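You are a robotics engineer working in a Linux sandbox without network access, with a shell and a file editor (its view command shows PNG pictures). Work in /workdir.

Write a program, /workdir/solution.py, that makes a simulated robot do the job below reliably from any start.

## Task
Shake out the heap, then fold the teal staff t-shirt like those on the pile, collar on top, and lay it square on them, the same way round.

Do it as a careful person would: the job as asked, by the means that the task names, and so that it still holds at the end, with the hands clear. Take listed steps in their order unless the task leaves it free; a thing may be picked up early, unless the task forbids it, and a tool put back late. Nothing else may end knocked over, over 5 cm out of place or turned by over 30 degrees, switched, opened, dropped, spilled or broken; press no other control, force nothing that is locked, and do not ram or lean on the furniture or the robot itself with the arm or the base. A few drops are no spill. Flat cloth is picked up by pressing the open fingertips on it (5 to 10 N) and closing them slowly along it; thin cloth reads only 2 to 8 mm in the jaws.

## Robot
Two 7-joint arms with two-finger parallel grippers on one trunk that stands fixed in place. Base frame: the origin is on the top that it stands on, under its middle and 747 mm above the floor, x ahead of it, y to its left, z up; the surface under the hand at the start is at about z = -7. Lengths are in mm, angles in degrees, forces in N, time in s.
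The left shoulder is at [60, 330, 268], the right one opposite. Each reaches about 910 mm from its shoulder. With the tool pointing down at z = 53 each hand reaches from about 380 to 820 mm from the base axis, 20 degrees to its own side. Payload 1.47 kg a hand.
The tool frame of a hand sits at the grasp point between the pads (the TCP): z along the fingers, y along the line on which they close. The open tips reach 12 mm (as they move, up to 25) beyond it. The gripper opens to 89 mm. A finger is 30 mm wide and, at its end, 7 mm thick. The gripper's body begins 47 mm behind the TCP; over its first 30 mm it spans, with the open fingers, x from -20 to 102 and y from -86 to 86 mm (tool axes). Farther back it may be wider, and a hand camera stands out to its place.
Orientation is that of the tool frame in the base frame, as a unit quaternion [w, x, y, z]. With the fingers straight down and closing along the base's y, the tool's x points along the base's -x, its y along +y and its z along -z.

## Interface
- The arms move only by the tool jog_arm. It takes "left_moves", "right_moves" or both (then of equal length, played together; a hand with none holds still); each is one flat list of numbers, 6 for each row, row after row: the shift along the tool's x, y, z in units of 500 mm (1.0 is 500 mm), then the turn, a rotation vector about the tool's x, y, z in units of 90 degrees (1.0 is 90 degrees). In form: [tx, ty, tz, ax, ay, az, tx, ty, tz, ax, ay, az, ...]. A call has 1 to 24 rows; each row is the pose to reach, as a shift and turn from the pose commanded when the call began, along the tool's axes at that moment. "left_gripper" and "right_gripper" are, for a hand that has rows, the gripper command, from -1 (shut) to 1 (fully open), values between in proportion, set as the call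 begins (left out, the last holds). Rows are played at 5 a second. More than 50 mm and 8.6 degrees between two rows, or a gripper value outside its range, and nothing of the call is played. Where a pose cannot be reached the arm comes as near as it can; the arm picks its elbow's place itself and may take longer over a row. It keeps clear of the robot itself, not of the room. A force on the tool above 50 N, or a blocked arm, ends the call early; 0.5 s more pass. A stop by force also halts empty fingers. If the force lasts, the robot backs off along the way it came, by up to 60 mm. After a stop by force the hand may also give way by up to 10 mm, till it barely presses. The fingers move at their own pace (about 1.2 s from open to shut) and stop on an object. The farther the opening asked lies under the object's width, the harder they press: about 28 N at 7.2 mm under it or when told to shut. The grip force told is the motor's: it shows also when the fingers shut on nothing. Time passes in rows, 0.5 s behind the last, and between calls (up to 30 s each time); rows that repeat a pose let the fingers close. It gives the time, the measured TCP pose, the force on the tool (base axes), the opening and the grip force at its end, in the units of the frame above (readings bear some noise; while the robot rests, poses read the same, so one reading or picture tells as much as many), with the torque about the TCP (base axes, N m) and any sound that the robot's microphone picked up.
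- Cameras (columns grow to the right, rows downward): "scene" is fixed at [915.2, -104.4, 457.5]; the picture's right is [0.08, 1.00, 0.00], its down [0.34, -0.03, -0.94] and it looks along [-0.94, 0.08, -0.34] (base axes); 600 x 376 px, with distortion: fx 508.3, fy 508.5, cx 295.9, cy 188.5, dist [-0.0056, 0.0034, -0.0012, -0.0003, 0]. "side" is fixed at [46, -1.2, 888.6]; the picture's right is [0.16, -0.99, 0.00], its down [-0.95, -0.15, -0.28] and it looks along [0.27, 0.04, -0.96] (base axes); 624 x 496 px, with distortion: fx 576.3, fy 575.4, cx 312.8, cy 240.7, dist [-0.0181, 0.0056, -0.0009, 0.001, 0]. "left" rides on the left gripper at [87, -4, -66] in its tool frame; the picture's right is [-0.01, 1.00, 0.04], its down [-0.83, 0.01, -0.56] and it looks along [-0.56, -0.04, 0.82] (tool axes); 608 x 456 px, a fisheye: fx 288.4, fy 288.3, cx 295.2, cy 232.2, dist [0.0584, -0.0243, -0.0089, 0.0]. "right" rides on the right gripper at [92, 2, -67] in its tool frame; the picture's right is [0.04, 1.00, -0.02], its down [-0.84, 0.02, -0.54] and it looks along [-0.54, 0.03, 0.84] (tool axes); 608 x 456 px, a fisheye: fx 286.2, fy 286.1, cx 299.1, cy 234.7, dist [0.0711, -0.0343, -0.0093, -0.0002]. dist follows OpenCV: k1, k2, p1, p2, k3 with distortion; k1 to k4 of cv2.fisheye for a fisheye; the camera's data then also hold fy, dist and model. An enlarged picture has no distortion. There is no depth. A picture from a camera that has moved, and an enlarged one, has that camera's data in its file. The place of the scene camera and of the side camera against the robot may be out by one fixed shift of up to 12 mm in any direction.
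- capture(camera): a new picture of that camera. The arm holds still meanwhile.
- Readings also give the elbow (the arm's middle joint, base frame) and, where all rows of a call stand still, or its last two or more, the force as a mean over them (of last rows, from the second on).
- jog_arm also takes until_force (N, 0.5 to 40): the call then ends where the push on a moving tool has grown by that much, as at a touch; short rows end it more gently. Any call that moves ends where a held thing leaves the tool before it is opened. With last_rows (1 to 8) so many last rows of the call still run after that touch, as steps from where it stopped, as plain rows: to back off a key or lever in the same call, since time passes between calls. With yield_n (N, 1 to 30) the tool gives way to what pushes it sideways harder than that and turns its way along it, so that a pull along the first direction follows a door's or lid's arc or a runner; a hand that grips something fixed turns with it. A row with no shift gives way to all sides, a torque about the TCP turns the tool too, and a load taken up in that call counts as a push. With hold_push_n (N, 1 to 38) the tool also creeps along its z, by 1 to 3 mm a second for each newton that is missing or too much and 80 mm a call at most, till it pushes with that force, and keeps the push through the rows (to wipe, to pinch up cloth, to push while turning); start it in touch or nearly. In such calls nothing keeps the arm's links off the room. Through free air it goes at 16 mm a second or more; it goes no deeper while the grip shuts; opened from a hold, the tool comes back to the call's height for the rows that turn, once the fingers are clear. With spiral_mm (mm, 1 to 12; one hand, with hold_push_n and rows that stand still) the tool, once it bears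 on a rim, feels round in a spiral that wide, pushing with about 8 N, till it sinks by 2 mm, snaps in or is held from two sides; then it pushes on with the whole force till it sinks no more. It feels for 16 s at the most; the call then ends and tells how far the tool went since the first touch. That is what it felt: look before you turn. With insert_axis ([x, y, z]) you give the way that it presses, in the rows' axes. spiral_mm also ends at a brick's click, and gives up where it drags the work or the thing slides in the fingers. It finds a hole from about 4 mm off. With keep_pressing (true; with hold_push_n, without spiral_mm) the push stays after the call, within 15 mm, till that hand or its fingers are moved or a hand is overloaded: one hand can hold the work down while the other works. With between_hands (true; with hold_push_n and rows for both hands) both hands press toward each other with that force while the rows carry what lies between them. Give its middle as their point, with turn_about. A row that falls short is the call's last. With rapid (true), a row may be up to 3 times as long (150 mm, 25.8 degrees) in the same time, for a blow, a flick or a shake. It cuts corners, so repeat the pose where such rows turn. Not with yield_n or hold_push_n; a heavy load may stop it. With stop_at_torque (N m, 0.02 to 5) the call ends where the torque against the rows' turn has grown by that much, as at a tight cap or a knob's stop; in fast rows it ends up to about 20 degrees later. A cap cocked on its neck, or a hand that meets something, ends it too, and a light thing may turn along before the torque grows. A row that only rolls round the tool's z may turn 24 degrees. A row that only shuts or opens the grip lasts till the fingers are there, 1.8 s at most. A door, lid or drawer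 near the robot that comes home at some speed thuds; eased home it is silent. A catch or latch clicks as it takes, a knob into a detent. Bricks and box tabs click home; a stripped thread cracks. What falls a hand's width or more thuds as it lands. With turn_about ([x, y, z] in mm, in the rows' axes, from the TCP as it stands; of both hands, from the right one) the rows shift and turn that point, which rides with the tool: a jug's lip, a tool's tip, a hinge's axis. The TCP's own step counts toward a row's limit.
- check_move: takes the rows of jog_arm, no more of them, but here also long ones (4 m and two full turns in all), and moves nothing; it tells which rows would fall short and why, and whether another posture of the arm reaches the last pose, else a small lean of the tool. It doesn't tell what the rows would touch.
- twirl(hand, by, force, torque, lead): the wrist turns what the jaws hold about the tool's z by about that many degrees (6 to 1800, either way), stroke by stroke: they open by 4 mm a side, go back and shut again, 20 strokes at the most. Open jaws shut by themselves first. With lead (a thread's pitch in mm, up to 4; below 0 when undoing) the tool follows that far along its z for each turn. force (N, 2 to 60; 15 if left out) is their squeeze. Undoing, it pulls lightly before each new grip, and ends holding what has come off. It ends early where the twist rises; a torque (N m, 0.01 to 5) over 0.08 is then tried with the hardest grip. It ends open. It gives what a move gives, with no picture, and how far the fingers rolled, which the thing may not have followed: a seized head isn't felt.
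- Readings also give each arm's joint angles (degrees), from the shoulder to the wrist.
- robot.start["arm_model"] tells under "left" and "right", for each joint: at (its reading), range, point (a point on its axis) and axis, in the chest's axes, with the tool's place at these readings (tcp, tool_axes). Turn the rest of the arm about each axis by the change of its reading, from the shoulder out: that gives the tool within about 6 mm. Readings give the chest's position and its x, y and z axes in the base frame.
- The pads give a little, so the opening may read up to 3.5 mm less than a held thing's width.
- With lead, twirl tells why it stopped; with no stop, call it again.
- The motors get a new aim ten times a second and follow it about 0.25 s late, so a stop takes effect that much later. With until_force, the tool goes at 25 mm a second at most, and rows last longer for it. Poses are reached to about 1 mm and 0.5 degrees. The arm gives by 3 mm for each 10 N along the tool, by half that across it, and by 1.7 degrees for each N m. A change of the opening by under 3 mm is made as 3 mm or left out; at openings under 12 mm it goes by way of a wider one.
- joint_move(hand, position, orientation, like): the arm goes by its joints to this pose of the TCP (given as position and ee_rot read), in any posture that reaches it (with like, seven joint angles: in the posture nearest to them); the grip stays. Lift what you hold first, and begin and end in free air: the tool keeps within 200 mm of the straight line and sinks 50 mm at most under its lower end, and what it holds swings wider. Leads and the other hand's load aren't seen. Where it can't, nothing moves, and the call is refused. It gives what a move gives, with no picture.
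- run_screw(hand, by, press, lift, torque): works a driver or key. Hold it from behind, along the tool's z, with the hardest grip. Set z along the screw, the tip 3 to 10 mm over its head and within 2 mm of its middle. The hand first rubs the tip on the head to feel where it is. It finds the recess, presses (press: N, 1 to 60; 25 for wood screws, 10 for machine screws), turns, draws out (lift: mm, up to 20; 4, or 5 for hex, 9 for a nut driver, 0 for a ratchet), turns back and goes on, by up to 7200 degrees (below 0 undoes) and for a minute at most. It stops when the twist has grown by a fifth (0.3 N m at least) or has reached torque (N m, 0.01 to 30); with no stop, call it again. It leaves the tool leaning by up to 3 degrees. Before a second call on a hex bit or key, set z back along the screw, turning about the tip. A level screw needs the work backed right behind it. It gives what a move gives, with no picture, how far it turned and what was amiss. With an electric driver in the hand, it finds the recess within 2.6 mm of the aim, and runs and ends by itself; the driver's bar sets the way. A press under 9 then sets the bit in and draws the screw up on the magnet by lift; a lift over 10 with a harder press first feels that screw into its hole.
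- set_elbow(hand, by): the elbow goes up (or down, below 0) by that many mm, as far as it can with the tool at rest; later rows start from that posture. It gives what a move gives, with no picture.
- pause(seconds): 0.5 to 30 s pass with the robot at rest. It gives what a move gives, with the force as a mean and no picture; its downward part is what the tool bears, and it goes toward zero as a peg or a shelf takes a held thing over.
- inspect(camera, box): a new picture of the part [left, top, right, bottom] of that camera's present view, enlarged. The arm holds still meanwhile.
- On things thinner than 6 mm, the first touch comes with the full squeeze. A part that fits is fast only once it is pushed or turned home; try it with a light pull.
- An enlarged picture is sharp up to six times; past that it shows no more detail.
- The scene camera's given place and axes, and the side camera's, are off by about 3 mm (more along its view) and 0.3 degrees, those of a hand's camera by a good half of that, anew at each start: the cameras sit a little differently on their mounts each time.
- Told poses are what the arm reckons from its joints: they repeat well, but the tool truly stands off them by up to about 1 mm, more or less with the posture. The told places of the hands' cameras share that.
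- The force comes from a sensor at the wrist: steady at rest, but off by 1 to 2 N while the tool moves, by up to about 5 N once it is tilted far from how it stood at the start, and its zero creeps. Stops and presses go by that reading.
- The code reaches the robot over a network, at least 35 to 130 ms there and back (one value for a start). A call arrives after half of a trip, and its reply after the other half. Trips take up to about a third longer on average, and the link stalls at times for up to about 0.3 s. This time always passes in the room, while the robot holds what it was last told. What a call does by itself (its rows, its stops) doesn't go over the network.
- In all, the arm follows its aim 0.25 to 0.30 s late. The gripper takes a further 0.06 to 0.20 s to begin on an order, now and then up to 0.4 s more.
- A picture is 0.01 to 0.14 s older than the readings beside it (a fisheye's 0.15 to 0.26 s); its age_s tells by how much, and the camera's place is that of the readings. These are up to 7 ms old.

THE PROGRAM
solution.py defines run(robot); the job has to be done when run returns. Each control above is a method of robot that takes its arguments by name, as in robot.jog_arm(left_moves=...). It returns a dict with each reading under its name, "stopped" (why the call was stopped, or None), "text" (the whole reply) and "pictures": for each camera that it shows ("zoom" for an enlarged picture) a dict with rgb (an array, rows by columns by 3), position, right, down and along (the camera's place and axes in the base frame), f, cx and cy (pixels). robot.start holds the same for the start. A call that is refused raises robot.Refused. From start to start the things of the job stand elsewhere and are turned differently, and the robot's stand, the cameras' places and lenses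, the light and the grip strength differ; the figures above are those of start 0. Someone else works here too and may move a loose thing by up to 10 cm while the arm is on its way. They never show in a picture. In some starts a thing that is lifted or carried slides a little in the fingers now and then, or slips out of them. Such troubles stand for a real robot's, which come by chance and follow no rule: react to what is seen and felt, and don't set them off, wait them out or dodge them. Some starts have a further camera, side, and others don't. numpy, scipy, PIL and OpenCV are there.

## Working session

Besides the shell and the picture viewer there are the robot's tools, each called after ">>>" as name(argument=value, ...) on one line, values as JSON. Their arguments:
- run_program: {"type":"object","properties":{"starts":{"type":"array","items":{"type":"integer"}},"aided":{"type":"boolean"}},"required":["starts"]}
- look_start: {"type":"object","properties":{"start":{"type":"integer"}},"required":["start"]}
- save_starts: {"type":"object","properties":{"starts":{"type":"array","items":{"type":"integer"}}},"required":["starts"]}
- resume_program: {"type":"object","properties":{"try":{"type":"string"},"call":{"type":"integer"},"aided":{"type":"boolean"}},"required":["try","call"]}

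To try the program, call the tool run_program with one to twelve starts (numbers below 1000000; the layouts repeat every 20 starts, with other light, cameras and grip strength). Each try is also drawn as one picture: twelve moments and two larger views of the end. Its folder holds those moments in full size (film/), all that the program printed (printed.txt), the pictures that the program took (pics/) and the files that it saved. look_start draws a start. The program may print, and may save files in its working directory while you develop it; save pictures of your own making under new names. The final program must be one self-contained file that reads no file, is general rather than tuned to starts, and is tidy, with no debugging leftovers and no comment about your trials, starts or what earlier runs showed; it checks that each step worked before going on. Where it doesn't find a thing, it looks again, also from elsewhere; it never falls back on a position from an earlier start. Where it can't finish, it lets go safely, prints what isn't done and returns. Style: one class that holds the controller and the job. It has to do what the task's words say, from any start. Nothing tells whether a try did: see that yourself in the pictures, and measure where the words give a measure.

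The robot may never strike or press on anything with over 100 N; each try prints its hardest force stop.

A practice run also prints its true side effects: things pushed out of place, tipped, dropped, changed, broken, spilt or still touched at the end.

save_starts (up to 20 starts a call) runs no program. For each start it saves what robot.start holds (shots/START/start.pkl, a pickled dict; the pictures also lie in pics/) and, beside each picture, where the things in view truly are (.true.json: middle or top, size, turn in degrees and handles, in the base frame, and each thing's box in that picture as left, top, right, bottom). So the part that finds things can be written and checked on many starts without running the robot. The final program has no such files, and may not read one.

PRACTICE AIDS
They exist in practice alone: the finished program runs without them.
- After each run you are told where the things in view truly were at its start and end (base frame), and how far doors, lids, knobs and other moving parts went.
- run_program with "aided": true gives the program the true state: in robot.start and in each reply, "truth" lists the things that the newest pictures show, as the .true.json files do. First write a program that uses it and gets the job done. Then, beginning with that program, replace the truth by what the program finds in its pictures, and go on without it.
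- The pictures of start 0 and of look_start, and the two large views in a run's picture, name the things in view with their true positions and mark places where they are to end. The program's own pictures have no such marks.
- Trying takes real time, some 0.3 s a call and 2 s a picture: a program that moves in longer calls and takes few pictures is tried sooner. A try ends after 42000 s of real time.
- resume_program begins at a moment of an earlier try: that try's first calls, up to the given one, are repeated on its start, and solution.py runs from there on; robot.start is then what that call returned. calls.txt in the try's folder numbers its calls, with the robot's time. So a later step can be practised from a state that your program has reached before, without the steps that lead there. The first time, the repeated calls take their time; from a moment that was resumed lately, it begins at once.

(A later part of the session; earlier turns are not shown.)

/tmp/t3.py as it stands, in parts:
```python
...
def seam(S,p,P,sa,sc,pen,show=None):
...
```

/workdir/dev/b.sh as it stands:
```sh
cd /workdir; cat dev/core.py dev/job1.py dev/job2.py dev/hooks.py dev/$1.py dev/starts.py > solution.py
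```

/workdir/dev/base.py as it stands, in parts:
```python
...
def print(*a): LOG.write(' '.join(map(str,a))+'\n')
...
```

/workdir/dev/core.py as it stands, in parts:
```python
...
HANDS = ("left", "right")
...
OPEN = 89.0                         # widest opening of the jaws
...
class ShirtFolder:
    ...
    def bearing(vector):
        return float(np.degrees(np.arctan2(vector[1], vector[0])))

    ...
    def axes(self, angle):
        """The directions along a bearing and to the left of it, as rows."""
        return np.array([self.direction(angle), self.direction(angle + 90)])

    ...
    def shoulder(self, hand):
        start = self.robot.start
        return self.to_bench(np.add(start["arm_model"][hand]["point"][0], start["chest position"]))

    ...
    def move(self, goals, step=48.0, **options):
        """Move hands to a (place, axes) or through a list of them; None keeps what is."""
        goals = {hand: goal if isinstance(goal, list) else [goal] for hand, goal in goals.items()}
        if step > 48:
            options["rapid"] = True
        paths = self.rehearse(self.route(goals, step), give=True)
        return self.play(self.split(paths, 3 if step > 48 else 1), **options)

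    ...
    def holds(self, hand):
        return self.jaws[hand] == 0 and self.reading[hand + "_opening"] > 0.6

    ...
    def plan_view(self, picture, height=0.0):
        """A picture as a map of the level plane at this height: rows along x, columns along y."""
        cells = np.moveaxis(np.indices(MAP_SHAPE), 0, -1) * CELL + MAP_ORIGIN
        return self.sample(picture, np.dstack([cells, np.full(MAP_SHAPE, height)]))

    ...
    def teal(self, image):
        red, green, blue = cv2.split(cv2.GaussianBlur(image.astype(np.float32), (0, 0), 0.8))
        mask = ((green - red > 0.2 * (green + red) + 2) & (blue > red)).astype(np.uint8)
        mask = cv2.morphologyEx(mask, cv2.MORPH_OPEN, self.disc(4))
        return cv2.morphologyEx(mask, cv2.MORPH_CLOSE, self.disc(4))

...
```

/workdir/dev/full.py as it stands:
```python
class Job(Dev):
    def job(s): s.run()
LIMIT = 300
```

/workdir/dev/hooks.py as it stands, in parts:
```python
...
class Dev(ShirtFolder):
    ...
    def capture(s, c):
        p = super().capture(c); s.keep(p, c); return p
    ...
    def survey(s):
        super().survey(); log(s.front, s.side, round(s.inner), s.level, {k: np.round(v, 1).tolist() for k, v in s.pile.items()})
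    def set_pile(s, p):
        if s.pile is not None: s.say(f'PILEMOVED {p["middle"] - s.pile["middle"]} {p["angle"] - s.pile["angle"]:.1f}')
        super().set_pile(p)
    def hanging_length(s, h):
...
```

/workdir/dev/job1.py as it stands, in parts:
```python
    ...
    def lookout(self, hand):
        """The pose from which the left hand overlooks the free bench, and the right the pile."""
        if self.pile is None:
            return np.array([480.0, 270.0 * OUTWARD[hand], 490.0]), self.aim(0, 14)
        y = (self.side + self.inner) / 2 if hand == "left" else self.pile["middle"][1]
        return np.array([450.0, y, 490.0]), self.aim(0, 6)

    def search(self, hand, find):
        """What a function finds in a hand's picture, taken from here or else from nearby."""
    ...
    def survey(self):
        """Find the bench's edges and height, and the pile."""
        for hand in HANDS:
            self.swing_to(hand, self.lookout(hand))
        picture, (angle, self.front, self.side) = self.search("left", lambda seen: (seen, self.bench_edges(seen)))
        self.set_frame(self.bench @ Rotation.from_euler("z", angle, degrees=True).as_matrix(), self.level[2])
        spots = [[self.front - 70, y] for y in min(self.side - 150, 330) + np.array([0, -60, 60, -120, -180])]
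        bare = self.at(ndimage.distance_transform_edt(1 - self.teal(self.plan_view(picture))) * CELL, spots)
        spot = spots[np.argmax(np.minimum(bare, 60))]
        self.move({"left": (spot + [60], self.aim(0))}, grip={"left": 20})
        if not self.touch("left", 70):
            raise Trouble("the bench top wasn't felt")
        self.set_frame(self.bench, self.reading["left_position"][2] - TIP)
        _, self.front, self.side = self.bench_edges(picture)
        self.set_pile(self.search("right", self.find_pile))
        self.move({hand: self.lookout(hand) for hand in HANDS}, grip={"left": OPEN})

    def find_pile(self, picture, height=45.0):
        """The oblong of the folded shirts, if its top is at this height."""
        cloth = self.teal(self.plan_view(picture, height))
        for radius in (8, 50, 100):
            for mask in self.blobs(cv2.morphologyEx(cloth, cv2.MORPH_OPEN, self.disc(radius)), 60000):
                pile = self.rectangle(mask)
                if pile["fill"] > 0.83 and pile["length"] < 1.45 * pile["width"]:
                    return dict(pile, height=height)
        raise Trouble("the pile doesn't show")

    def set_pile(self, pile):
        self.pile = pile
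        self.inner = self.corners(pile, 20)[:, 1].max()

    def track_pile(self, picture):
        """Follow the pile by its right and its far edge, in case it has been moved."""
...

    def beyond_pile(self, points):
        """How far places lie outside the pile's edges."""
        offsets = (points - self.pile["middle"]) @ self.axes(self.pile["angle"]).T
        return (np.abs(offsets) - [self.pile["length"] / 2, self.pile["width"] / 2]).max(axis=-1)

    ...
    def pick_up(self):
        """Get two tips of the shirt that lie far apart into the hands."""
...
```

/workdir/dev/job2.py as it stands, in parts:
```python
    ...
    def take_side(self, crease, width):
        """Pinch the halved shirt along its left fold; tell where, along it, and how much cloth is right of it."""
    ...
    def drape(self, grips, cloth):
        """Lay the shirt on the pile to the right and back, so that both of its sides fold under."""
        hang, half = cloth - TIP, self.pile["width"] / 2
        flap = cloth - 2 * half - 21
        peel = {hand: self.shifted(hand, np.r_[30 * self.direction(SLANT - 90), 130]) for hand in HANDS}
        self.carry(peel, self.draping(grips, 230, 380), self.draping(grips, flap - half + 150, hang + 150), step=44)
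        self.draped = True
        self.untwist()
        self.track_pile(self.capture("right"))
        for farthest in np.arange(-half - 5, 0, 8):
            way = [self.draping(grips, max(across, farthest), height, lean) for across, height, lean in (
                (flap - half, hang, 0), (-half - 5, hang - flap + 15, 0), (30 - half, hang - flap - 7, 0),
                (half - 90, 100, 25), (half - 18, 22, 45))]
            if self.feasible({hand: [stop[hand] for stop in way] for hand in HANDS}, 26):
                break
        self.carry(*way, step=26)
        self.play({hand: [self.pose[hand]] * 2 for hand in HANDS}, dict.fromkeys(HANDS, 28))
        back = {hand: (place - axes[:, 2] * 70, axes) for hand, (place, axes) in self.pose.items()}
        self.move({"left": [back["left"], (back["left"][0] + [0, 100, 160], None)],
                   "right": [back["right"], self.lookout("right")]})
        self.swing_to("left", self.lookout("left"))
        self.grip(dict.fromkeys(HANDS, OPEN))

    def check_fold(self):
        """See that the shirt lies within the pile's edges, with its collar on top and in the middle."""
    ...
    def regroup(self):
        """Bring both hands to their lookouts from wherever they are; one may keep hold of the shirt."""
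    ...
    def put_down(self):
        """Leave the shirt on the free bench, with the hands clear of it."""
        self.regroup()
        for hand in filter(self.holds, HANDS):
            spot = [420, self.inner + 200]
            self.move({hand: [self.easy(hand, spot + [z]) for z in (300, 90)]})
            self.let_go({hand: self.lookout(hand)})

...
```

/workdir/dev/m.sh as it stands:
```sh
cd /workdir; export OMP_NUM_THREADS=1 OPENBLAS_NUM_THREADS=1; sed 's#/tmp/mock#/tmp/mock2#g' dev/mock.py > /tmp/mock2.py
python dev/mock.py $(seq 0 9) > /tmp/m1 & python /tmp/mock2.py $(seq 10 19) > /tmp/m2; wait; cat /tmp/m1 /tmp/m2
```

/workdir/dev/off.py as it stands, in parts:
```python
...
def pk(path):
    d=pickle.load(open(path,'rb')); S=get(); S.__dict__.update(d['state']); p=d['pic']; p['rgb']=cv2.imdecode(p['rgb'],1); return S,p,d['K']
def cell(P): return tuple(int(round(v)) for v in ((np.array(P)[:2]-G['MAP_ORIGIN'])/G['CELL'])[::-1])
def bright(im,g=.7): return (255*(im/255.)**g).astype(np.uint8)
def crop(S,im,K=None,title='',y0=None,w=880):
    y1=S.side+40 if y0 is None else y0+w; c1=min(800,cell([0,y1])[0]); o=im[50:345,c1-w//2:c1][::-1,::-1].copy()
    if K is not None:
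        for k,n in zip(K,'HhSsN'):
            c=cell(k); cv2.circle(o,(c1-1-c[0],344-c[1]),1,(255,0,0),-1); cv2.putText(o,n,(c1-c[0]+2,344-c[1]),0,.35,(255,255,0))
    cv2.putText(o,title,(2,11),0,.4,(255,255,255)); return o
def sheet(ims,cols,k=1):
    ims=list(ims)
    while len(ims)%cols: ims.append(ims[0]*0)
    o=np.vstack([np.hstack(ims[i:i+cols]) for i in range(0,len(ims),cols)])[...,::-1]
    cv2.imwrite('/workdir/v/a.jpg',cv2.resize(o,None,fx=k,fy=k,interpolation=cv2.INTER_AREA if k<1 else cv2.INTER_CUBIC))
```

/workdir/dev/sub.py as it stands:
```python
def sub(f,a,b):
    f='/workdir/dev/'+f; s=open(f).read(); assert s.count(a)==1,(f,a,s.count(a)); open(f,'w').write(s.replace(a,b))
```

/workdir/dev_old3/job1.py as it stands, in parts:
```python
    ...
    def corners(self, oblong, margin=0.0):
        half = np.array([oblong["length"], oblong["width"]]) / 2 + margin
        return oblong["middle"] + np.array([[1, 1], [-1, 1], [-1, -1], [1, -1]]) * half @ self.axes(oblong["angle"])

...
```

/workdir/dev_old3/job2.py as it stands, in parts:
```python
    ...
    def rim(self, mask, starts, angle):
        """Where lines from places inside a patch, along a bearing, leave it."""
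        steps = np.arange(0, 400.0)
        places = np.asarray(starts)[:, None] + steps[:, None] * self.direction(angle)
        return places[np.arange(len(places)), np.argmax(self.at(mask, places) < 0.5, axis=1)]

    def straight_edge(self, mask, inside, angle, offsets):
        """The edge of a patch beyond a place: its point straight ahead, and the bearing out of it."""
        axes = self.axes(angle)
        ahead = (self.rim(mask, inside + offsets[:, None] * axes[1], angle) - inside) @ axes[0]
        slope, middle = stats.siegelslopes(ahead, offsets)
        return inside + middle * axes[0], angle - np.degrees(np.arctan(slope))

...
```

View /workdir/v/a.jpg

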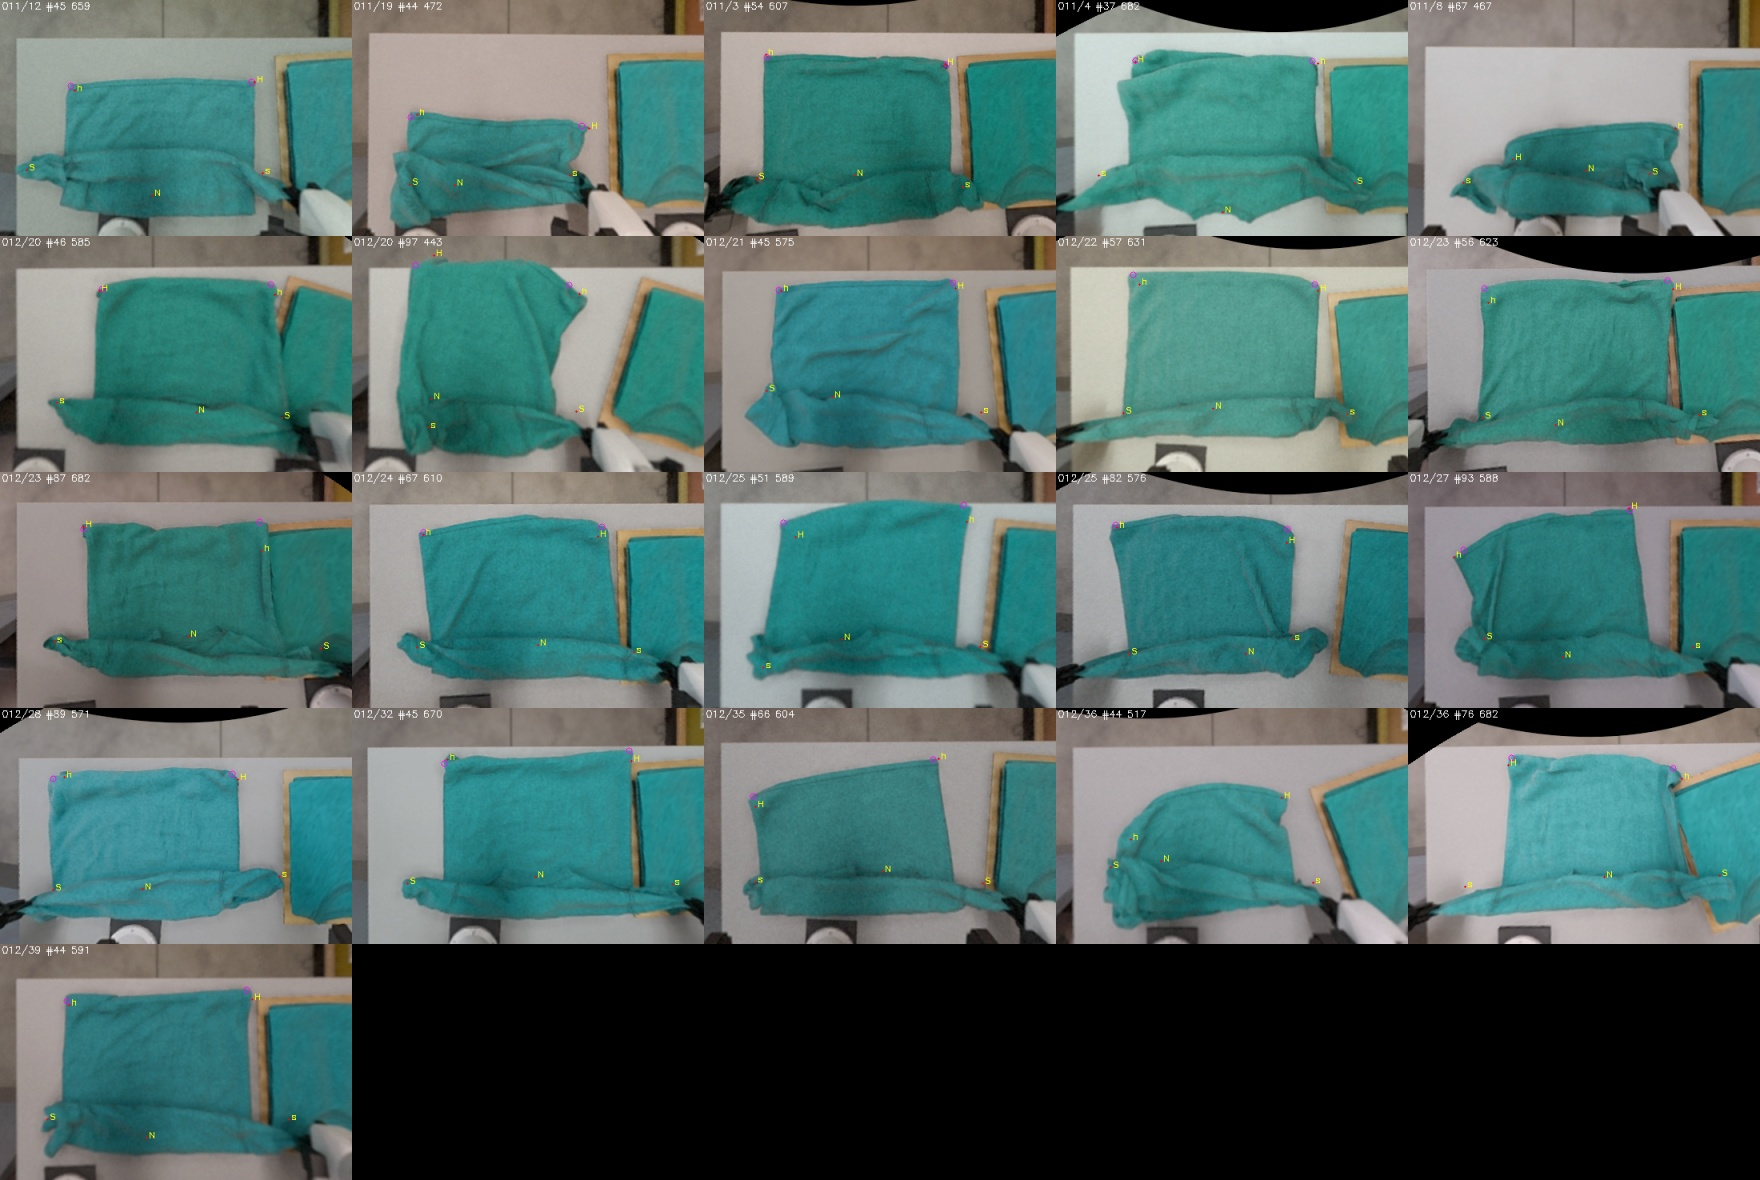

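```bash
cd /workdir; for n in 21 22 32 39; do echo $n $(ls runs/012_start$n | grep pkl | tail -22); done; grep -h -A1 -E "COLLAR|END" runs/012_start{21,22,32,39}/log.txt | cut -c1-170
```

```text
21 p069_scene.pkl p073_scene.pkl p074_right.pkl p075_left.pkl p077_scene.pkl p078_right.pkl p079_left.pkl p081_scene.pkl p082_right.pkl p083_left.pkl p087_scene.pkl p088_right.pkl p089_left.pkl p090_right.pkl p091_zoom.pkl p093_right.pkl p106_scene.pkl p107_right.pkl p108_left.pkl p109_right.pkl p110_zoom.pkl p112_right.pkl
22 p082_scene.pkl p087_scene.pkl p088_right.pkl p089_left.pkl p091_scene.pkl p092_right.pkl p093_left.pkl p095_scene.pkl p096_right.pkl p097_left.pkl p101_scene.pkl p102_right.pkl p103_left.pkl p104_right.pkl p105_zoom.pkl p107_right.pkl p120_scene.pkl p121_right.pkl p122_left.pkl p123_right.pkl p124_zoom.pkl p126_right.pkl
32 p071_scene.pkl p075_scene.pkl p076_right.pkl p077_left.pkl p079_scene.pkl p080_right.pkl p081_left.pkl p083_scene.pkl p084_right.pkl p085_left.pkl p089_scene.pkl p090_right.pkl p091_left.pkl p092_right.pkl p093_zoom.pkl p095_right.pkl p108_scene.pkl p109_right.pkl p110_left.pkl p111_right.pkl p112_zoom.pkl p114_right.pkl
39 p070_scene.pkl p074_scene.pkl p075_right.pkl p076_left.pkl p078_scene.pkl p079_right.pkl p080_left.pkl p082_scene.pkl p083_right.pkl p084_left.pkl p088_scene.pkl p089_right.pkl p090_left.pkl p091_right.pkl p092_zoom.pkl p094_right.pkl p107_scene.pkl p108_right.pkl p109_left.pkl p110_right.pkl p111_zoom.pkl p113_right.pkl
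[#56 3780s t=146] COLLAR err [ -27. -106.] a -4 fit 5.1 held True front False L[269,465,345] F[1.1,-1.0,0.5] o4.4 R[271,56,344] F[-0.4,0.6,-0.2] o5.3
   HHSSN [[585,52,1],[593,502,3],[524,533,12],[469,8,1],[633,284,-63]] 0.42 43
--
[#68 4421s t=176] COLLAR err [ 7. 98.] a 158 fit 4.6 held False front False L[431,212,489] F[-0.5,0.1,0.5] o88.9 R[450,-241,491] F[-0.3,0.1,0.0] o88.4
[#69 4421s t=176] TURNED len 325 angle -17.9 side 231 off 5 L[431,212,489] F[-0.5,0.1,0.5] o88.9 R[450,-241,491] F[-0.3,0.1,0.0] o88.4
--
[#89 5682s t=207] END L[450,259,490] F[-0.2,-0.0,0.0] o27.9 R[448,-239,489] F[-0.4,0.1,0.1] o28.4
   q [12. -7.  5. 83. -0. 98. 10.] [ 22. -21. -10.  96.  -6.  99.  18.]
--
[#68 4737s t=169] COLLAR err [-20. -66.] a -6 fit 5.9 held True front False L[275,507,346] F[0.8,-0.7,-1.0] o3.6 R[276,62,345] F[0.5,1.0,-0.1] o5.2
   HHSSN [[567,24,0],[574,492,10],[502,517,0],[450,51,0],[629,266,-69]] 0.4 41
--
[#81 5356s t=197] COLLAR err [-31. -98.] a 174 fit 6.0 held False front False L[430,146,490] F[0.3,-0.0,-0.8] o88.4 R[451,-205,490] F[0.3,0.9,0.5] o88.9
[#82 5357s t=197] TURNED len 327 angle -18.1 side 228 off 27 L[430,146,490] F[0.3,-0.0,-0.8] o88.4 R[451,-205,490] F[0.3,0.9,0.5] o88.9
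--
[#103 6195s t=226] END L[450,284,490] F[0.7,-0.2,0.0] o28.3 R[452,-205,489] F[0.3,0.1,0.5] o27.6
   q [  4. -18.  -0.  92.  -1.  99.   7.] [31. -7. -8. 82. -3. 99. 20.]
--
[#56 3773s t=134] COLLAR err [-19.  77.] a 18 fit 4.6 held True front False L[258,491,345] F[0.4,-0.9,-0.2] o4.8 R[262,55,343] F[-0.4,1.3,-0.3] o4.0
   HHSSN [[554,53,0],[580,507,0],[485,540,3],[468,50,-1],[619,277,-54]] 0.41 36
--
[#70 4475s t=170] COLLAR err [5. 4.] a 162 fit 6.7 held False front False L[430,150,490] F[0.3,-0.3,0.1] o88.3 R[450,-214,490] F[-0.2,0.2,0.1] o88.3
[#71 4476s t=170] TURNED len 323 angle -19.0 side 239 off -5 L[430,150,490] F[0.3,-0.3,0.1] o88.3 R[450,-214,490] F[-0.2,0.2,0.1] o88.3
--
[#91 5298s t=197] END L[450,273,491] F[0.3,-0.1,-0.1] o27.6 R[449,-214,490] F[0.2,0.3,-0.1] o27.9
   q [  6. -17.  -0.  92.  -1.  99.   8.] [20. -8.  0. 83. -2. 99. 17.]
--
[#55 4039s t=138] COLLAR err [-19.  42.] a 16 fit 5.1 held True front False L[269,380,346] F[-0.3,-1.0,-0.2] o5.2 R[268,-70,347] F[-0.0,0.9,-0.3] o5.2
   HHSSN [[579,-59,0],[577,410,16],[472,426,0],[481,-90,0],[631,176,-48]] 0.42 40
--
[#69 4812s t=172] COLLAR err [30. 93.] a 152 fit 5.1 held False front False L[430,169,489] F[-0.3,-0.2,0.0] o88.7 R[450,-287,490] F[0.1,0.0,0.4] o88.7
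[#70 4813s t=172] TURNED len 350 angle -17.8 side 237 off 4 L[430,169,489] F[-0.3,-0.2,0.0] o88.7 R[450,-287,490] F[0.1,0.0,0.4] o88.7
--
[#90 5804s t=200] END L[450,172,490] F[-0.2,-0.2,-0.5] o27.5 R[450,-287,490] F[0.0,0.0,0.2] o28.1
   q [24. -7.  1. 83. -2. 98. 22.] [  4. -16.   0.  92.  -0.  98.   6.]
```

```bash
cd /workdir; cat > /tmp/t.py <<'EOF'
import sys; sys.path.insert(0,'/workdir/dev')
from off import *
ims=[]
for n,k,tp,fin in ((21,68,74,90),(22,81,88,104),(32,70,76,92),(39,69,75,91)):
    d=f'runs/012_start{n}/'
    S,p,K=pk(d+f'p{k:03d}_left.pkl'); im=bright(S.plan_view(p,8))
    S.enlarge=lambda c,pic,*a:pic
    nl=S.neckline
    def neckline(*a):
        r=nl(*a); print('  seam',round(r[0],2),a[1]); S.seam=r[1]; S.nk=a[1]; return r
    S.neckline=neckline
    def pinch(spots,*a):
        for h,(pl,an) in spots.items(): cv2.circle(im,cell(pl),4,(255,0,255),1)
        return True
    S.pinch=pinch
    ax=S.axes(-20); x,sh=min(S.front-45,555),S.shoulder('right'); end=np.array([x,min(sh[1]+np.sqrt(700**2-(x-sh[0])**2),S.inner+290)])+np.array([30,-S.pile['width']/2])@ax
    try: print(n,S.take_side(end,464),K[4])
    except G['Trouble'] as e: print(n,e,K[4])
    for q in S.seam[::6]: cv2.circle(im,cell(q),0,(255,0,0),1)
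    ims.append(crop(S,im,K,str(n),y0=-330))
    S,p,K=pk(d+f'p{tp:03d}_right.pkl'); P=dict(S.pile); im=bright(S.plan_view(p,45))
    for sh in ([0,0],[60,40],[-50,-70],[0,90]):
        S.pile=dict(P,middle=P['middle']+sh); S.track_pile(p); print('   track',sh,S.pile['middle']-P['middle'],round(S.pile['angle']-P['angle'],1))
    ims.append(crop(S,im,K,str(n),y0=-700))
    S,p,K=pk(d+f'p{fin:03d}_right.pkl'); z=pk(d+f'p{fin+1:03d}_zoom.pkl')[1]; S.capture=lambda c:p; S.enlarge=lambda *a:z; nl=S.neckline; S.neckline=neckline; im=bright(S.plan_view(p,57))
    bp=S.beyond_pile; S.beyond_pile=lambda q:(print('   beyond',bp(q).max().round()),bp(q))[1]
    try: S.check_fold(); print('  ok')
    except G['Trouble'] as e: print('  ',e)
    for q in getattr(S,'seam',[])[::6]: cv2.circle(im,cell(q),0,(255,0,0),1)
    print('  ',K[4]); ims.append(crop(S,im,K,str(n),y0=-700))
sheet(ims,3,1.2)
EOF
python /tmp/t.py
```

```text
Traceback (most recent call last):
  File "/tmp/t.py", line 17, in <module>
    try: print(n,S.take_side(end,464),K[4])
                 ~~~~~~~~~~~^^^^^^^^^
  File "/workdir/solution.py", line 964, in take_side
    picture = self.capture("left")
  File "/workdir/solution.py", line 378, in capture
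    return self.robot.capture(camera=camera)["pictures"][camera]
           ^^^^^^^^^^^^^^^^^^
AttributeError: type object 'R' has no attribute 'capture'
```

View /workdir/v/a.jpg

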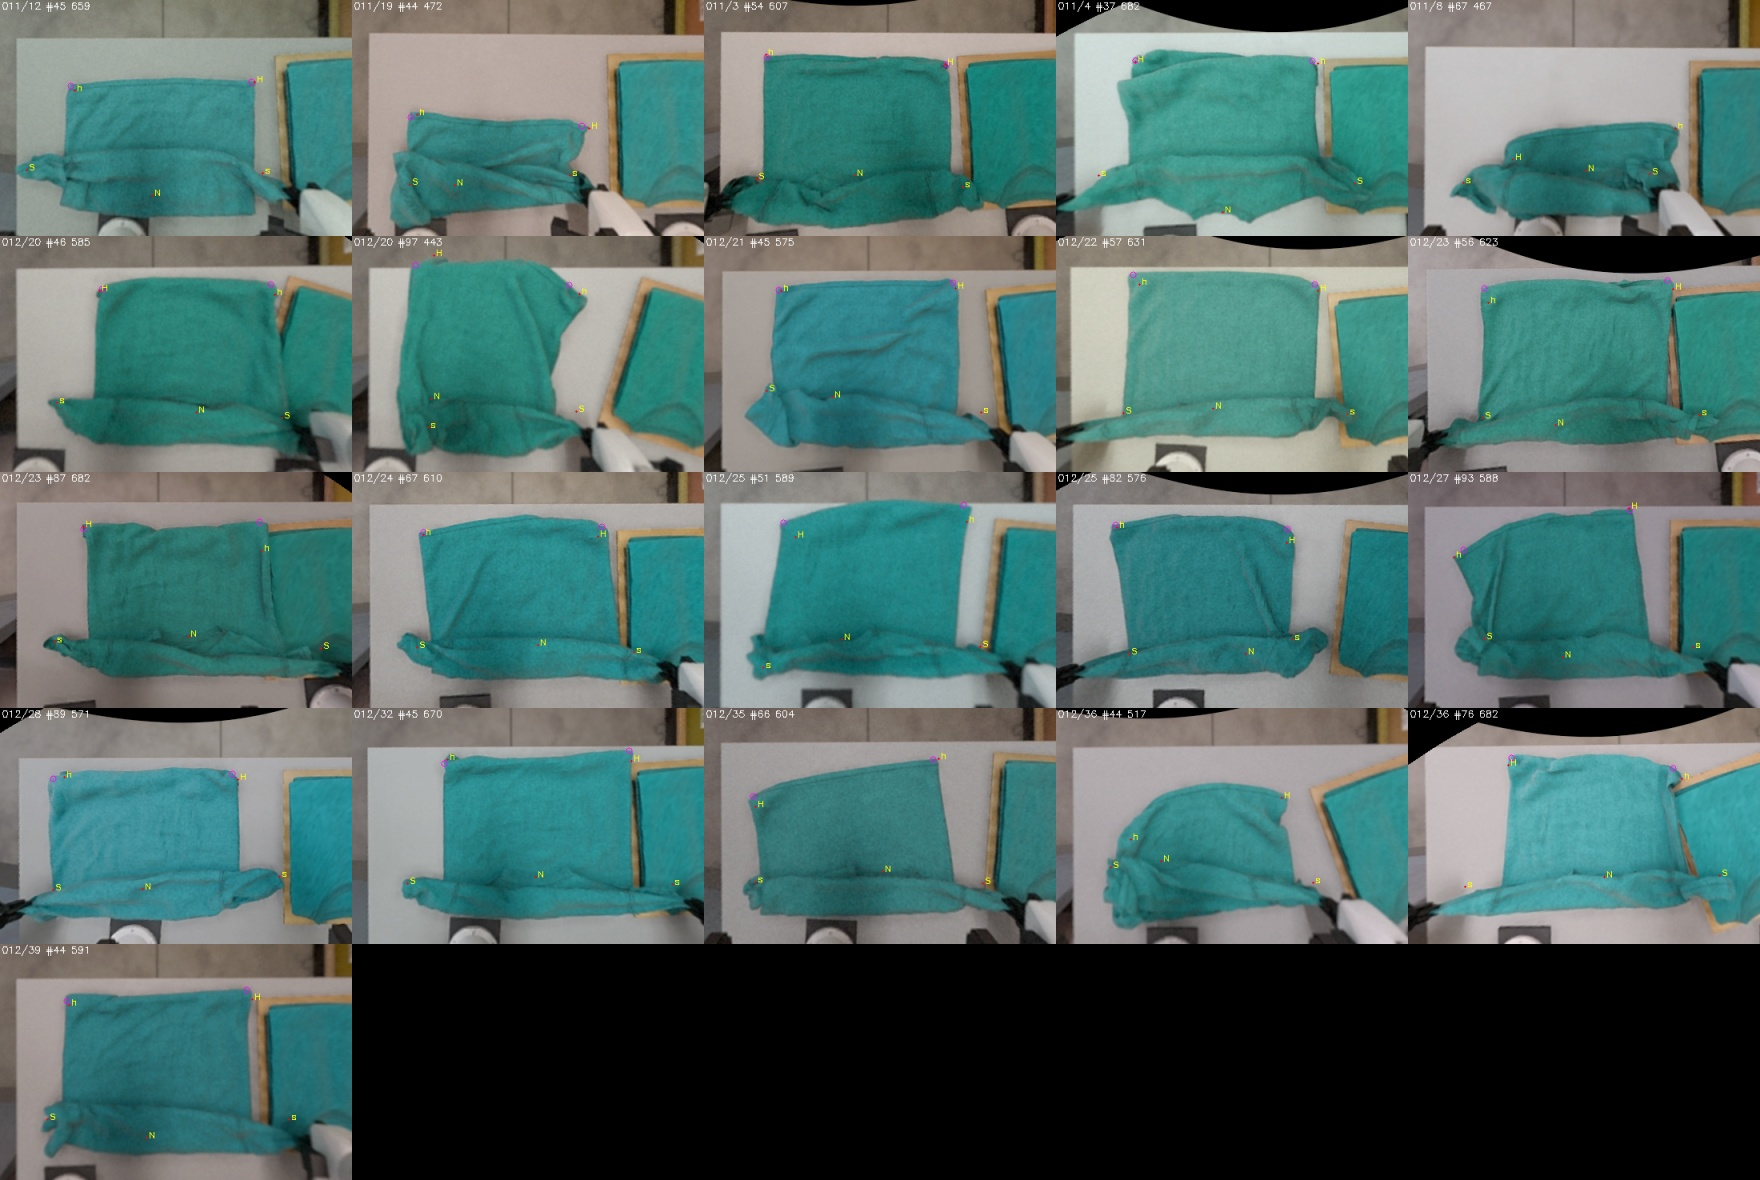

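```bash
cd /workdir; sed -i 's/    S.enlarge=lambda c,pic,\*a:pic/    S.enlarge=lambda c,pic,*a:pic; S.capture=lambda c:p/' /tmp/t.py; python /tmp/t.py
```

```text
  seam 4.12 [223.5 160.9   6. ]
  seam 4.11 [222.9 159.    6. ]
  seam 4.11 [222.7 158.6   6. ]
21 ({'left': np.float64(-97.50000000000003), 'right': np.float64(134.50000000000003)}, np.float64(360.1074445148973)) [238.1 164.6   0.7]
   track [0, 0] [0. 0.] 0.0
   track [60, 40] [-8.6 -0.3] 2.7
   track [-50, -70] [-8.6 -0.9] 2.4
   track [0, 90] [ 0. 90.] 0.0
   beyond 28.0
   the shirt sticks out beyond the pile
   [ 196.8 -282.8   41.7]
  seam 2.33 [222.2  94.4   6. ]
  seam 2.86 [228.4 113.9   6. ]
  seam 3.21 [232.4 126.5   6. ]
22 ({'left': np.float64(-91.49999999999997), 'right': np.float64(128.49999999999997)}, np.float64(381.9922546793041)) [231.4 126.3   0.1]
   track [0, 0] [0. 0.] 0.0
   track [60, 40] [60. 40.] 0.0
   track [-50, -70] [-7.8  4.5] 3.3
   track [0, 90] [ 0. 90.] 0.0
   beyond 12.0
  seam 4.33 [ 222.5 -221.9   57. ]
  seam 4.35 [ 222.1 -217.4   57. ]
  seam 4.4 [ 221.9 -216.3   57. ]
  ok
   [ 214.3 -233.3   46.1]
  seam 3.77 [221.8 121.4   6. ]
  seam 4.04 [216.3 106.    6. ]
  seam 4.04 [214.9 102.    6. ]
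32 ({'left': np.float64(-90.5), 'right': np.float64(127.5)}, np.float64(352.12245589624257)) [215.  102.2   0.4]
   track [0, 0] [0. 0.] 0.0
   track [60, 40] [-5.9  5.1] 2.5
   track [-50, -70] [-6.1  5.4] 2.4
   track [0, 90] [ 0. 90.] 0.0
   beyond 10.0
  seam 3.29 [ 220.2 -226.7   57. ]
  seam 3.5 [ 221.5 -242.2   57. ]
  seam 3.49 [ 221.8 -246.1   57. ]
  ok
   [ 212.6 -246.3   46.4]
  seam 2.76 [209.7 125.2   6. ]
  seam 2.79 [209.8 125.5   6. ]
  seam 2.79 [209.8 125.5   6. ]
39 ({'left': np.float64(-103.00000000000003), 'right': np.float64(140.00000000000003)}, np.float64(359.96963238568696)) [209.5 127.9   0.5]
   track [0, 0] [0. 0.] 0.0
   track [60, 40] [-7.4 -0.7] 2.5
   track [-50, -70] [-7.3 -0.6] 2.3
   track [0, 90] [ 0. 90.] 0.0
   beyond 16.0
  seam 4.31 [ 210.1 -296.    57. ]
  seam 4.48 [ 210.7 -307.7   57. ]
  seam 4.54 [ 210.9 -310.4   57. ]
  ok
   [ 202.8 -312.5   45.5]
```

View /workdir/v/a.jpg

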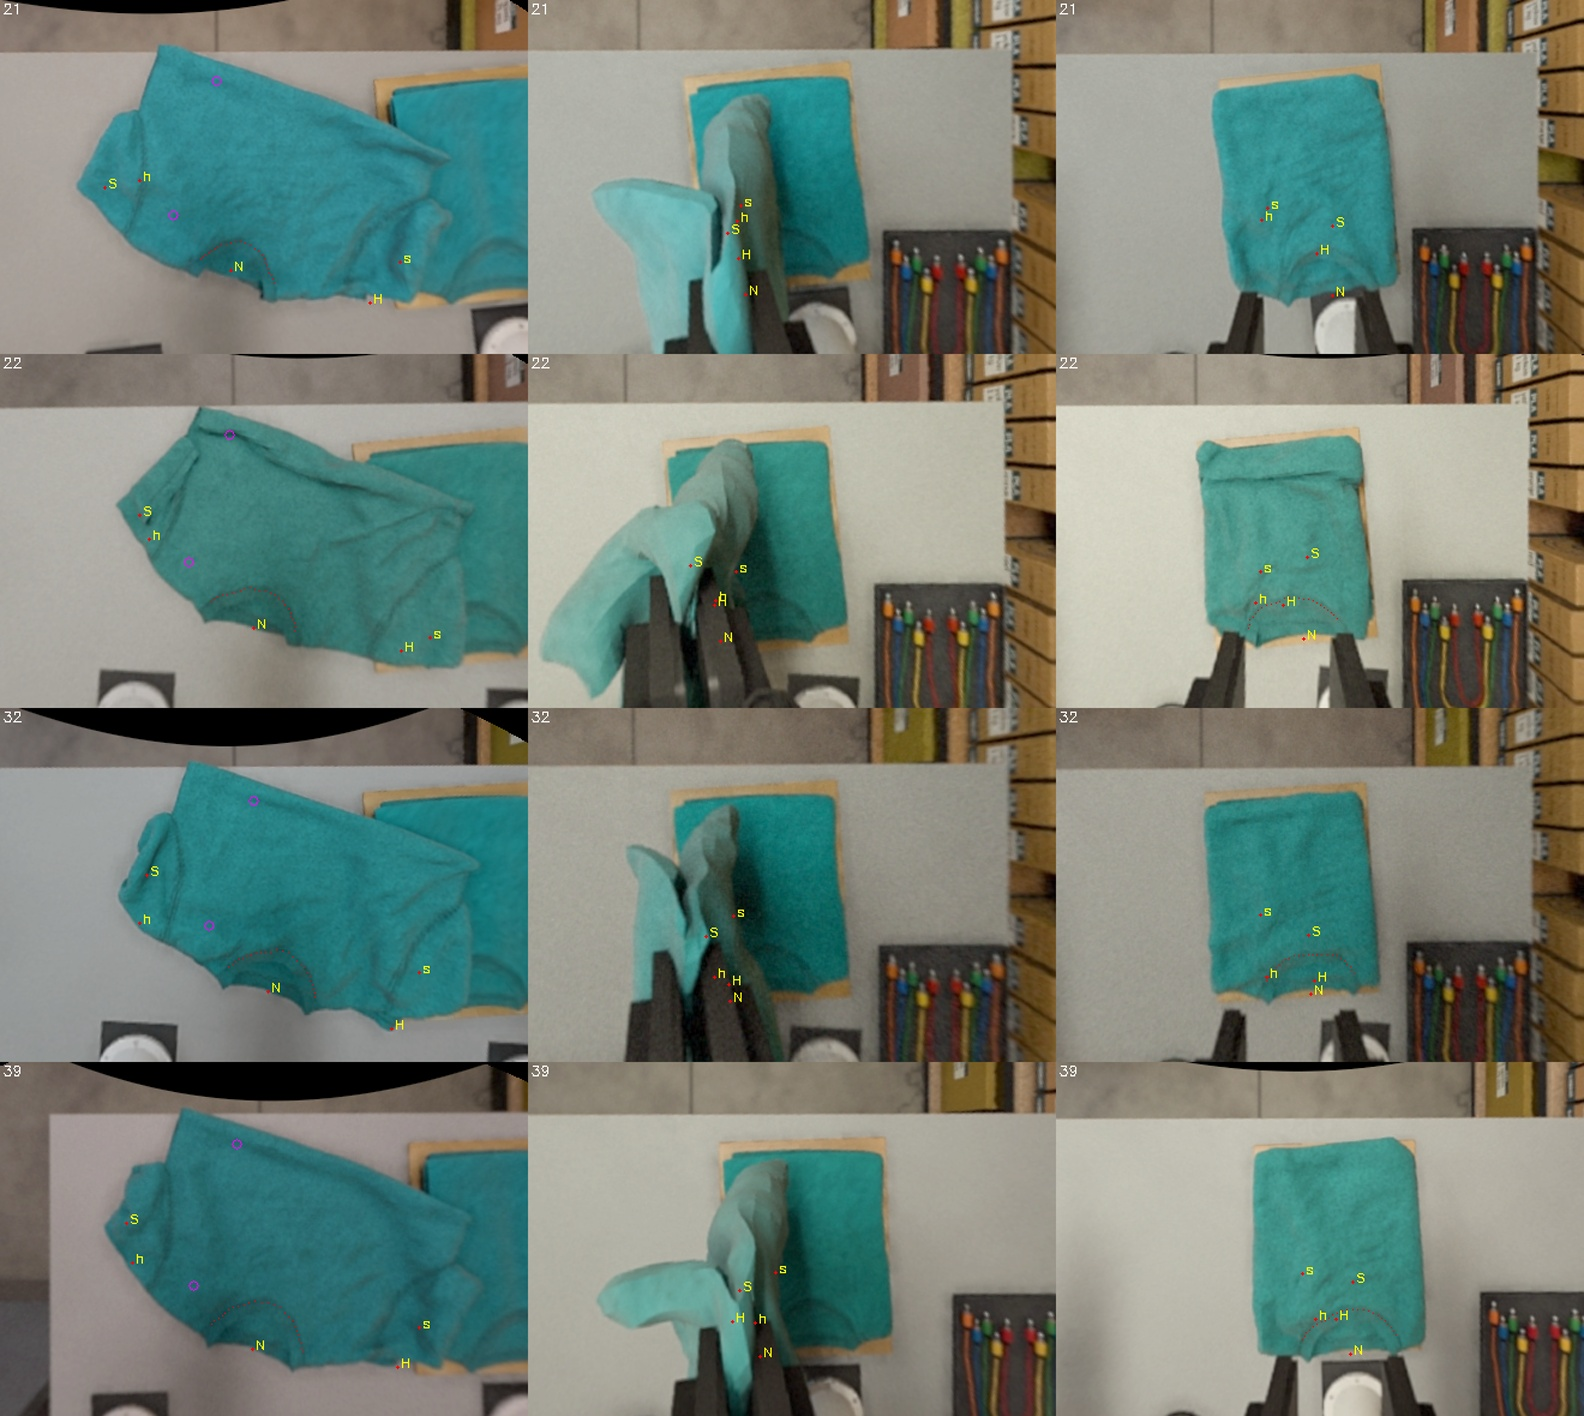

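```bash
cd /workdir/dev && python - <<'EOF'
from sub import sub
s=open('job1.py').read()
a=s.index('    def set_pile(self'); b=s.index('    def beyond_pile(')
s=s[:a]+'''    def set_pile(self, pile, picture):
        self.pile = dict(pile, corner=self.pile_corner(pile, picture))
        self.inner = self.corners(pile, 20)[:, 1].max()

    def pile_corner(self, pile, picture):
        """The far right corner of the pile, which the shirt leaves in view, and its right edge's bearing."""
        mask = self.teal(self.plan_view(picture, pile["height"]))
        corner, angle = self.corners(pile)[3], pile["angle"]
        for _ in range(3):
            outside = corner - np.array([pile["length"] / 2, 125]) @ self.axes(angle)
            side, inward = self.straight_edge(1 - mask, outside, angle + 90, np.arange(-60.0, 121, 10))
            angle = inward - 90
            axes = self.axes(angle)
            far = self.rim(mask, side + np.arange(25.0, 75, 5)[:, None] * axes[1], angle)
            corner = side + axes[0] * np.median((far - side) @ axes[0])
        return corner, angle

    def track_pile(self):
        """Follow the pile with the right hand's camera, in case it has been moved."""
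        pile, picture = self.pile, self.capture("right")
        (before, old_angle), (now, angle) = pile["corner"], self.pile_corner(pile, picture)
        turn = angle - old_angle
        if 12 < np.linalg.norm(now - before) < 140 and abs(turn) < 20:
            middle = now + (pile["middle"] - before) @ self.axes(turn)
            self.set_pile(dict(pile, middle=middle, angle=pile["angle"] + turn), picture)

'''+s[b:]
open('job1.py','w').write(s)
sub('job1.py','''self.set_pile(self.search("right", self.find_pile))''','''self.search("right", lambda seen: self.set_pile(self.find_pile(seen), seen))''')
sub('job2.py','''self.track_pile(self.capture("right"))''','''self.track_pile()''')
sub('job2.py','''            self.regroup()
        self.pick_up()''','''            self.regroup()
            if not self.draped and not self.holds("right"):
                self.track_pile()
        self.pick_up()''')
sub('hooks.py','def set_pile(s, p):','def set_pile(s, p, pic):')
sub('hooks.py','super().set_pile(p)','super().set_pile(p, pic)')
EOF
sh b.sh full; cd ..; cat > /tmp/t.py <<'EOF'
import sys; sys.path.insert(0,'/workdir/dev')
from off import *
for n,k,tp,fin in ((21,68,74,90),(22,81,88,104),(32,70,76,92),(39,69,75,91)):
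    d=f'runs/012_start{n}/'
    S,p,K=pk(d+f'p{tp:03d}_right.pkl'); p0=pk(sorted(glob.glob(d+'p*_right.pkl'))[0])[1]; S.set_pile(S.pile,p0); P=dict(S.pile); S.capture=lambda c:p
    print(P['corner'],S.pile_corner(P,p))
    for sh in ([60,40],[-50,-70],[0,100],[100,0],[-100,0],[0,-100]):
        S.pile=dict(P,middle=P['middle']+sh,corner=(P['corner'][0]+sh,P['corner'][1])); S.track_pile(); print('   track',sh,S.pile['middle']-P['middle'],round(S.pile['angle']-P['angle'],1))
EOF
python /tmp/t.py; sh dev/b.sh mk; python dev/mock.py 1 9; sed -i 's/LIMIT = 300/LIMIT = 270/' dev/full.py; sh dev/b.sh full
```

```text
(array([ 567.6, -343.9]), np.float64(9.487744229197673)) (array([ 567.8, -341.3]), np.float64(9.85740247497084))
   track [60, 40] [-0.5  1.4] 0.5
   track [-50, -70] [-0.5  1.2] 0.2
   track [0, 100] [-0.7  1.5] 0.6
   track [100, 0] [-0.9  1.5] 0.7
   track [-100, 0] [-0.2  1.5] 0.3
   track [0, -100] [-0.6  1.4] 0.3
(array([ 549.9, -317.1]), np.float64(7.685772069434165)) (array([ 550.7, -304. ]), np.float64(9.83726715322561))
   track [60, 40] [-3.4  6.5] 2.1
   track [-50, -70] [-2.6  6.5] 1.6
   track [0, 100] [-2.7  6.3] 1.7
   track [100, 0] [-3.   6.1] 1.6
   track [-100, 0] [-3.1  6.2] 1.9
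   track [0, -100] [-3.   6.6] 1.7
(array([ 549.3, -326.6]), np.float64(7.046520716129095)) (array([ 551. , -318.2]), np.float64(7.649942477262002))
   track [60, 40] [-0.1  6.9] 0.7
   track [-50, -70] [0.5 6.7] 0.6
   track [0, 100] [-0.   6.6] 0.9
   track [100, 0] [0.2 6.2] 0.6
   track [-100, 0] [0.2 6.5] 0.7
   track [0, -100] [0.9 6.6] 0.4
(array([ 544.2, -401. ]), np.float64(5.754276363206685)) (array([ 545.5, -398.4]), np.float64(5.992461561536629))
   track [60, 40] [0.7 1.6] 0.4
   track [-50, -70] [0.9 1.6] 0.1
   track [0, 100] [0.8 1.9] 0.2
   track [100, 0] [0.9 1.5] 0.2
   track [-100, 0] [1.2 1.9] 0.7
   track [0, -100] [0.9 1.3] 0.2
1 t 14 gap (240, 4, ()) j3 3 0 | [#7 1s t=14] ValueError('setting an array element with a sequence. The requested array has an inhomogeneous shape after 1 dimensio
9 t 14 gap (220, 7, ()) j3 16 0 | [#7 1s t=14] ValueError('setting an array element with a sequence. The requested array has an inhomogeneous shape after 1 dimensio
```

```bash
cd /workdir/dev && python - <<'EOF'
from sub import sub
sub('job1.py','if 12 < np.linalg.norm(now - before)','if 20 < np.linalg.norm(now - before)')
sub('job1.py','''        self.search("right", lambda seen: self.set_pile(self.find_pile(seen), seen))
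        self.move({hand: self.lookout(hand) for hand in HANDS}, grip={"left": OPEN})
''','''        self.search("right", self.find_pile)
        self.move({hand: self.lookout(hand) for hand in HANDS}, grip={"left": OPEN})
        self.search("right", self.find_pile)
''')
sub('job1.py','''        """The oblong of the folded shirts, if its top is at this height."""''','''        """Find the oblong of the folded shirts, whose top is at about this height."""''')
sub('job1.py','''                    return dict(pile, height=height)''','''                    self.set_pile(dict(pile, height=height), picture)
                    return''')
sub('hooks.py',"for k, v in s.pile.items()})","for k, v in s.pile.items() if k != 'corner'})")
EOF
cd ..; sh dev/b.sh mk; python dev/mock.py 1 9; sh dev/b.sh full
```

```text
1 t 213 gap (13, 96, (17, 10)) j3 72 0 | [#101 5s t=213] DONE
9 t 220 gap (2, 98, (12, 5)) j3 61 8 | [#103 7s t=220] DONE
```

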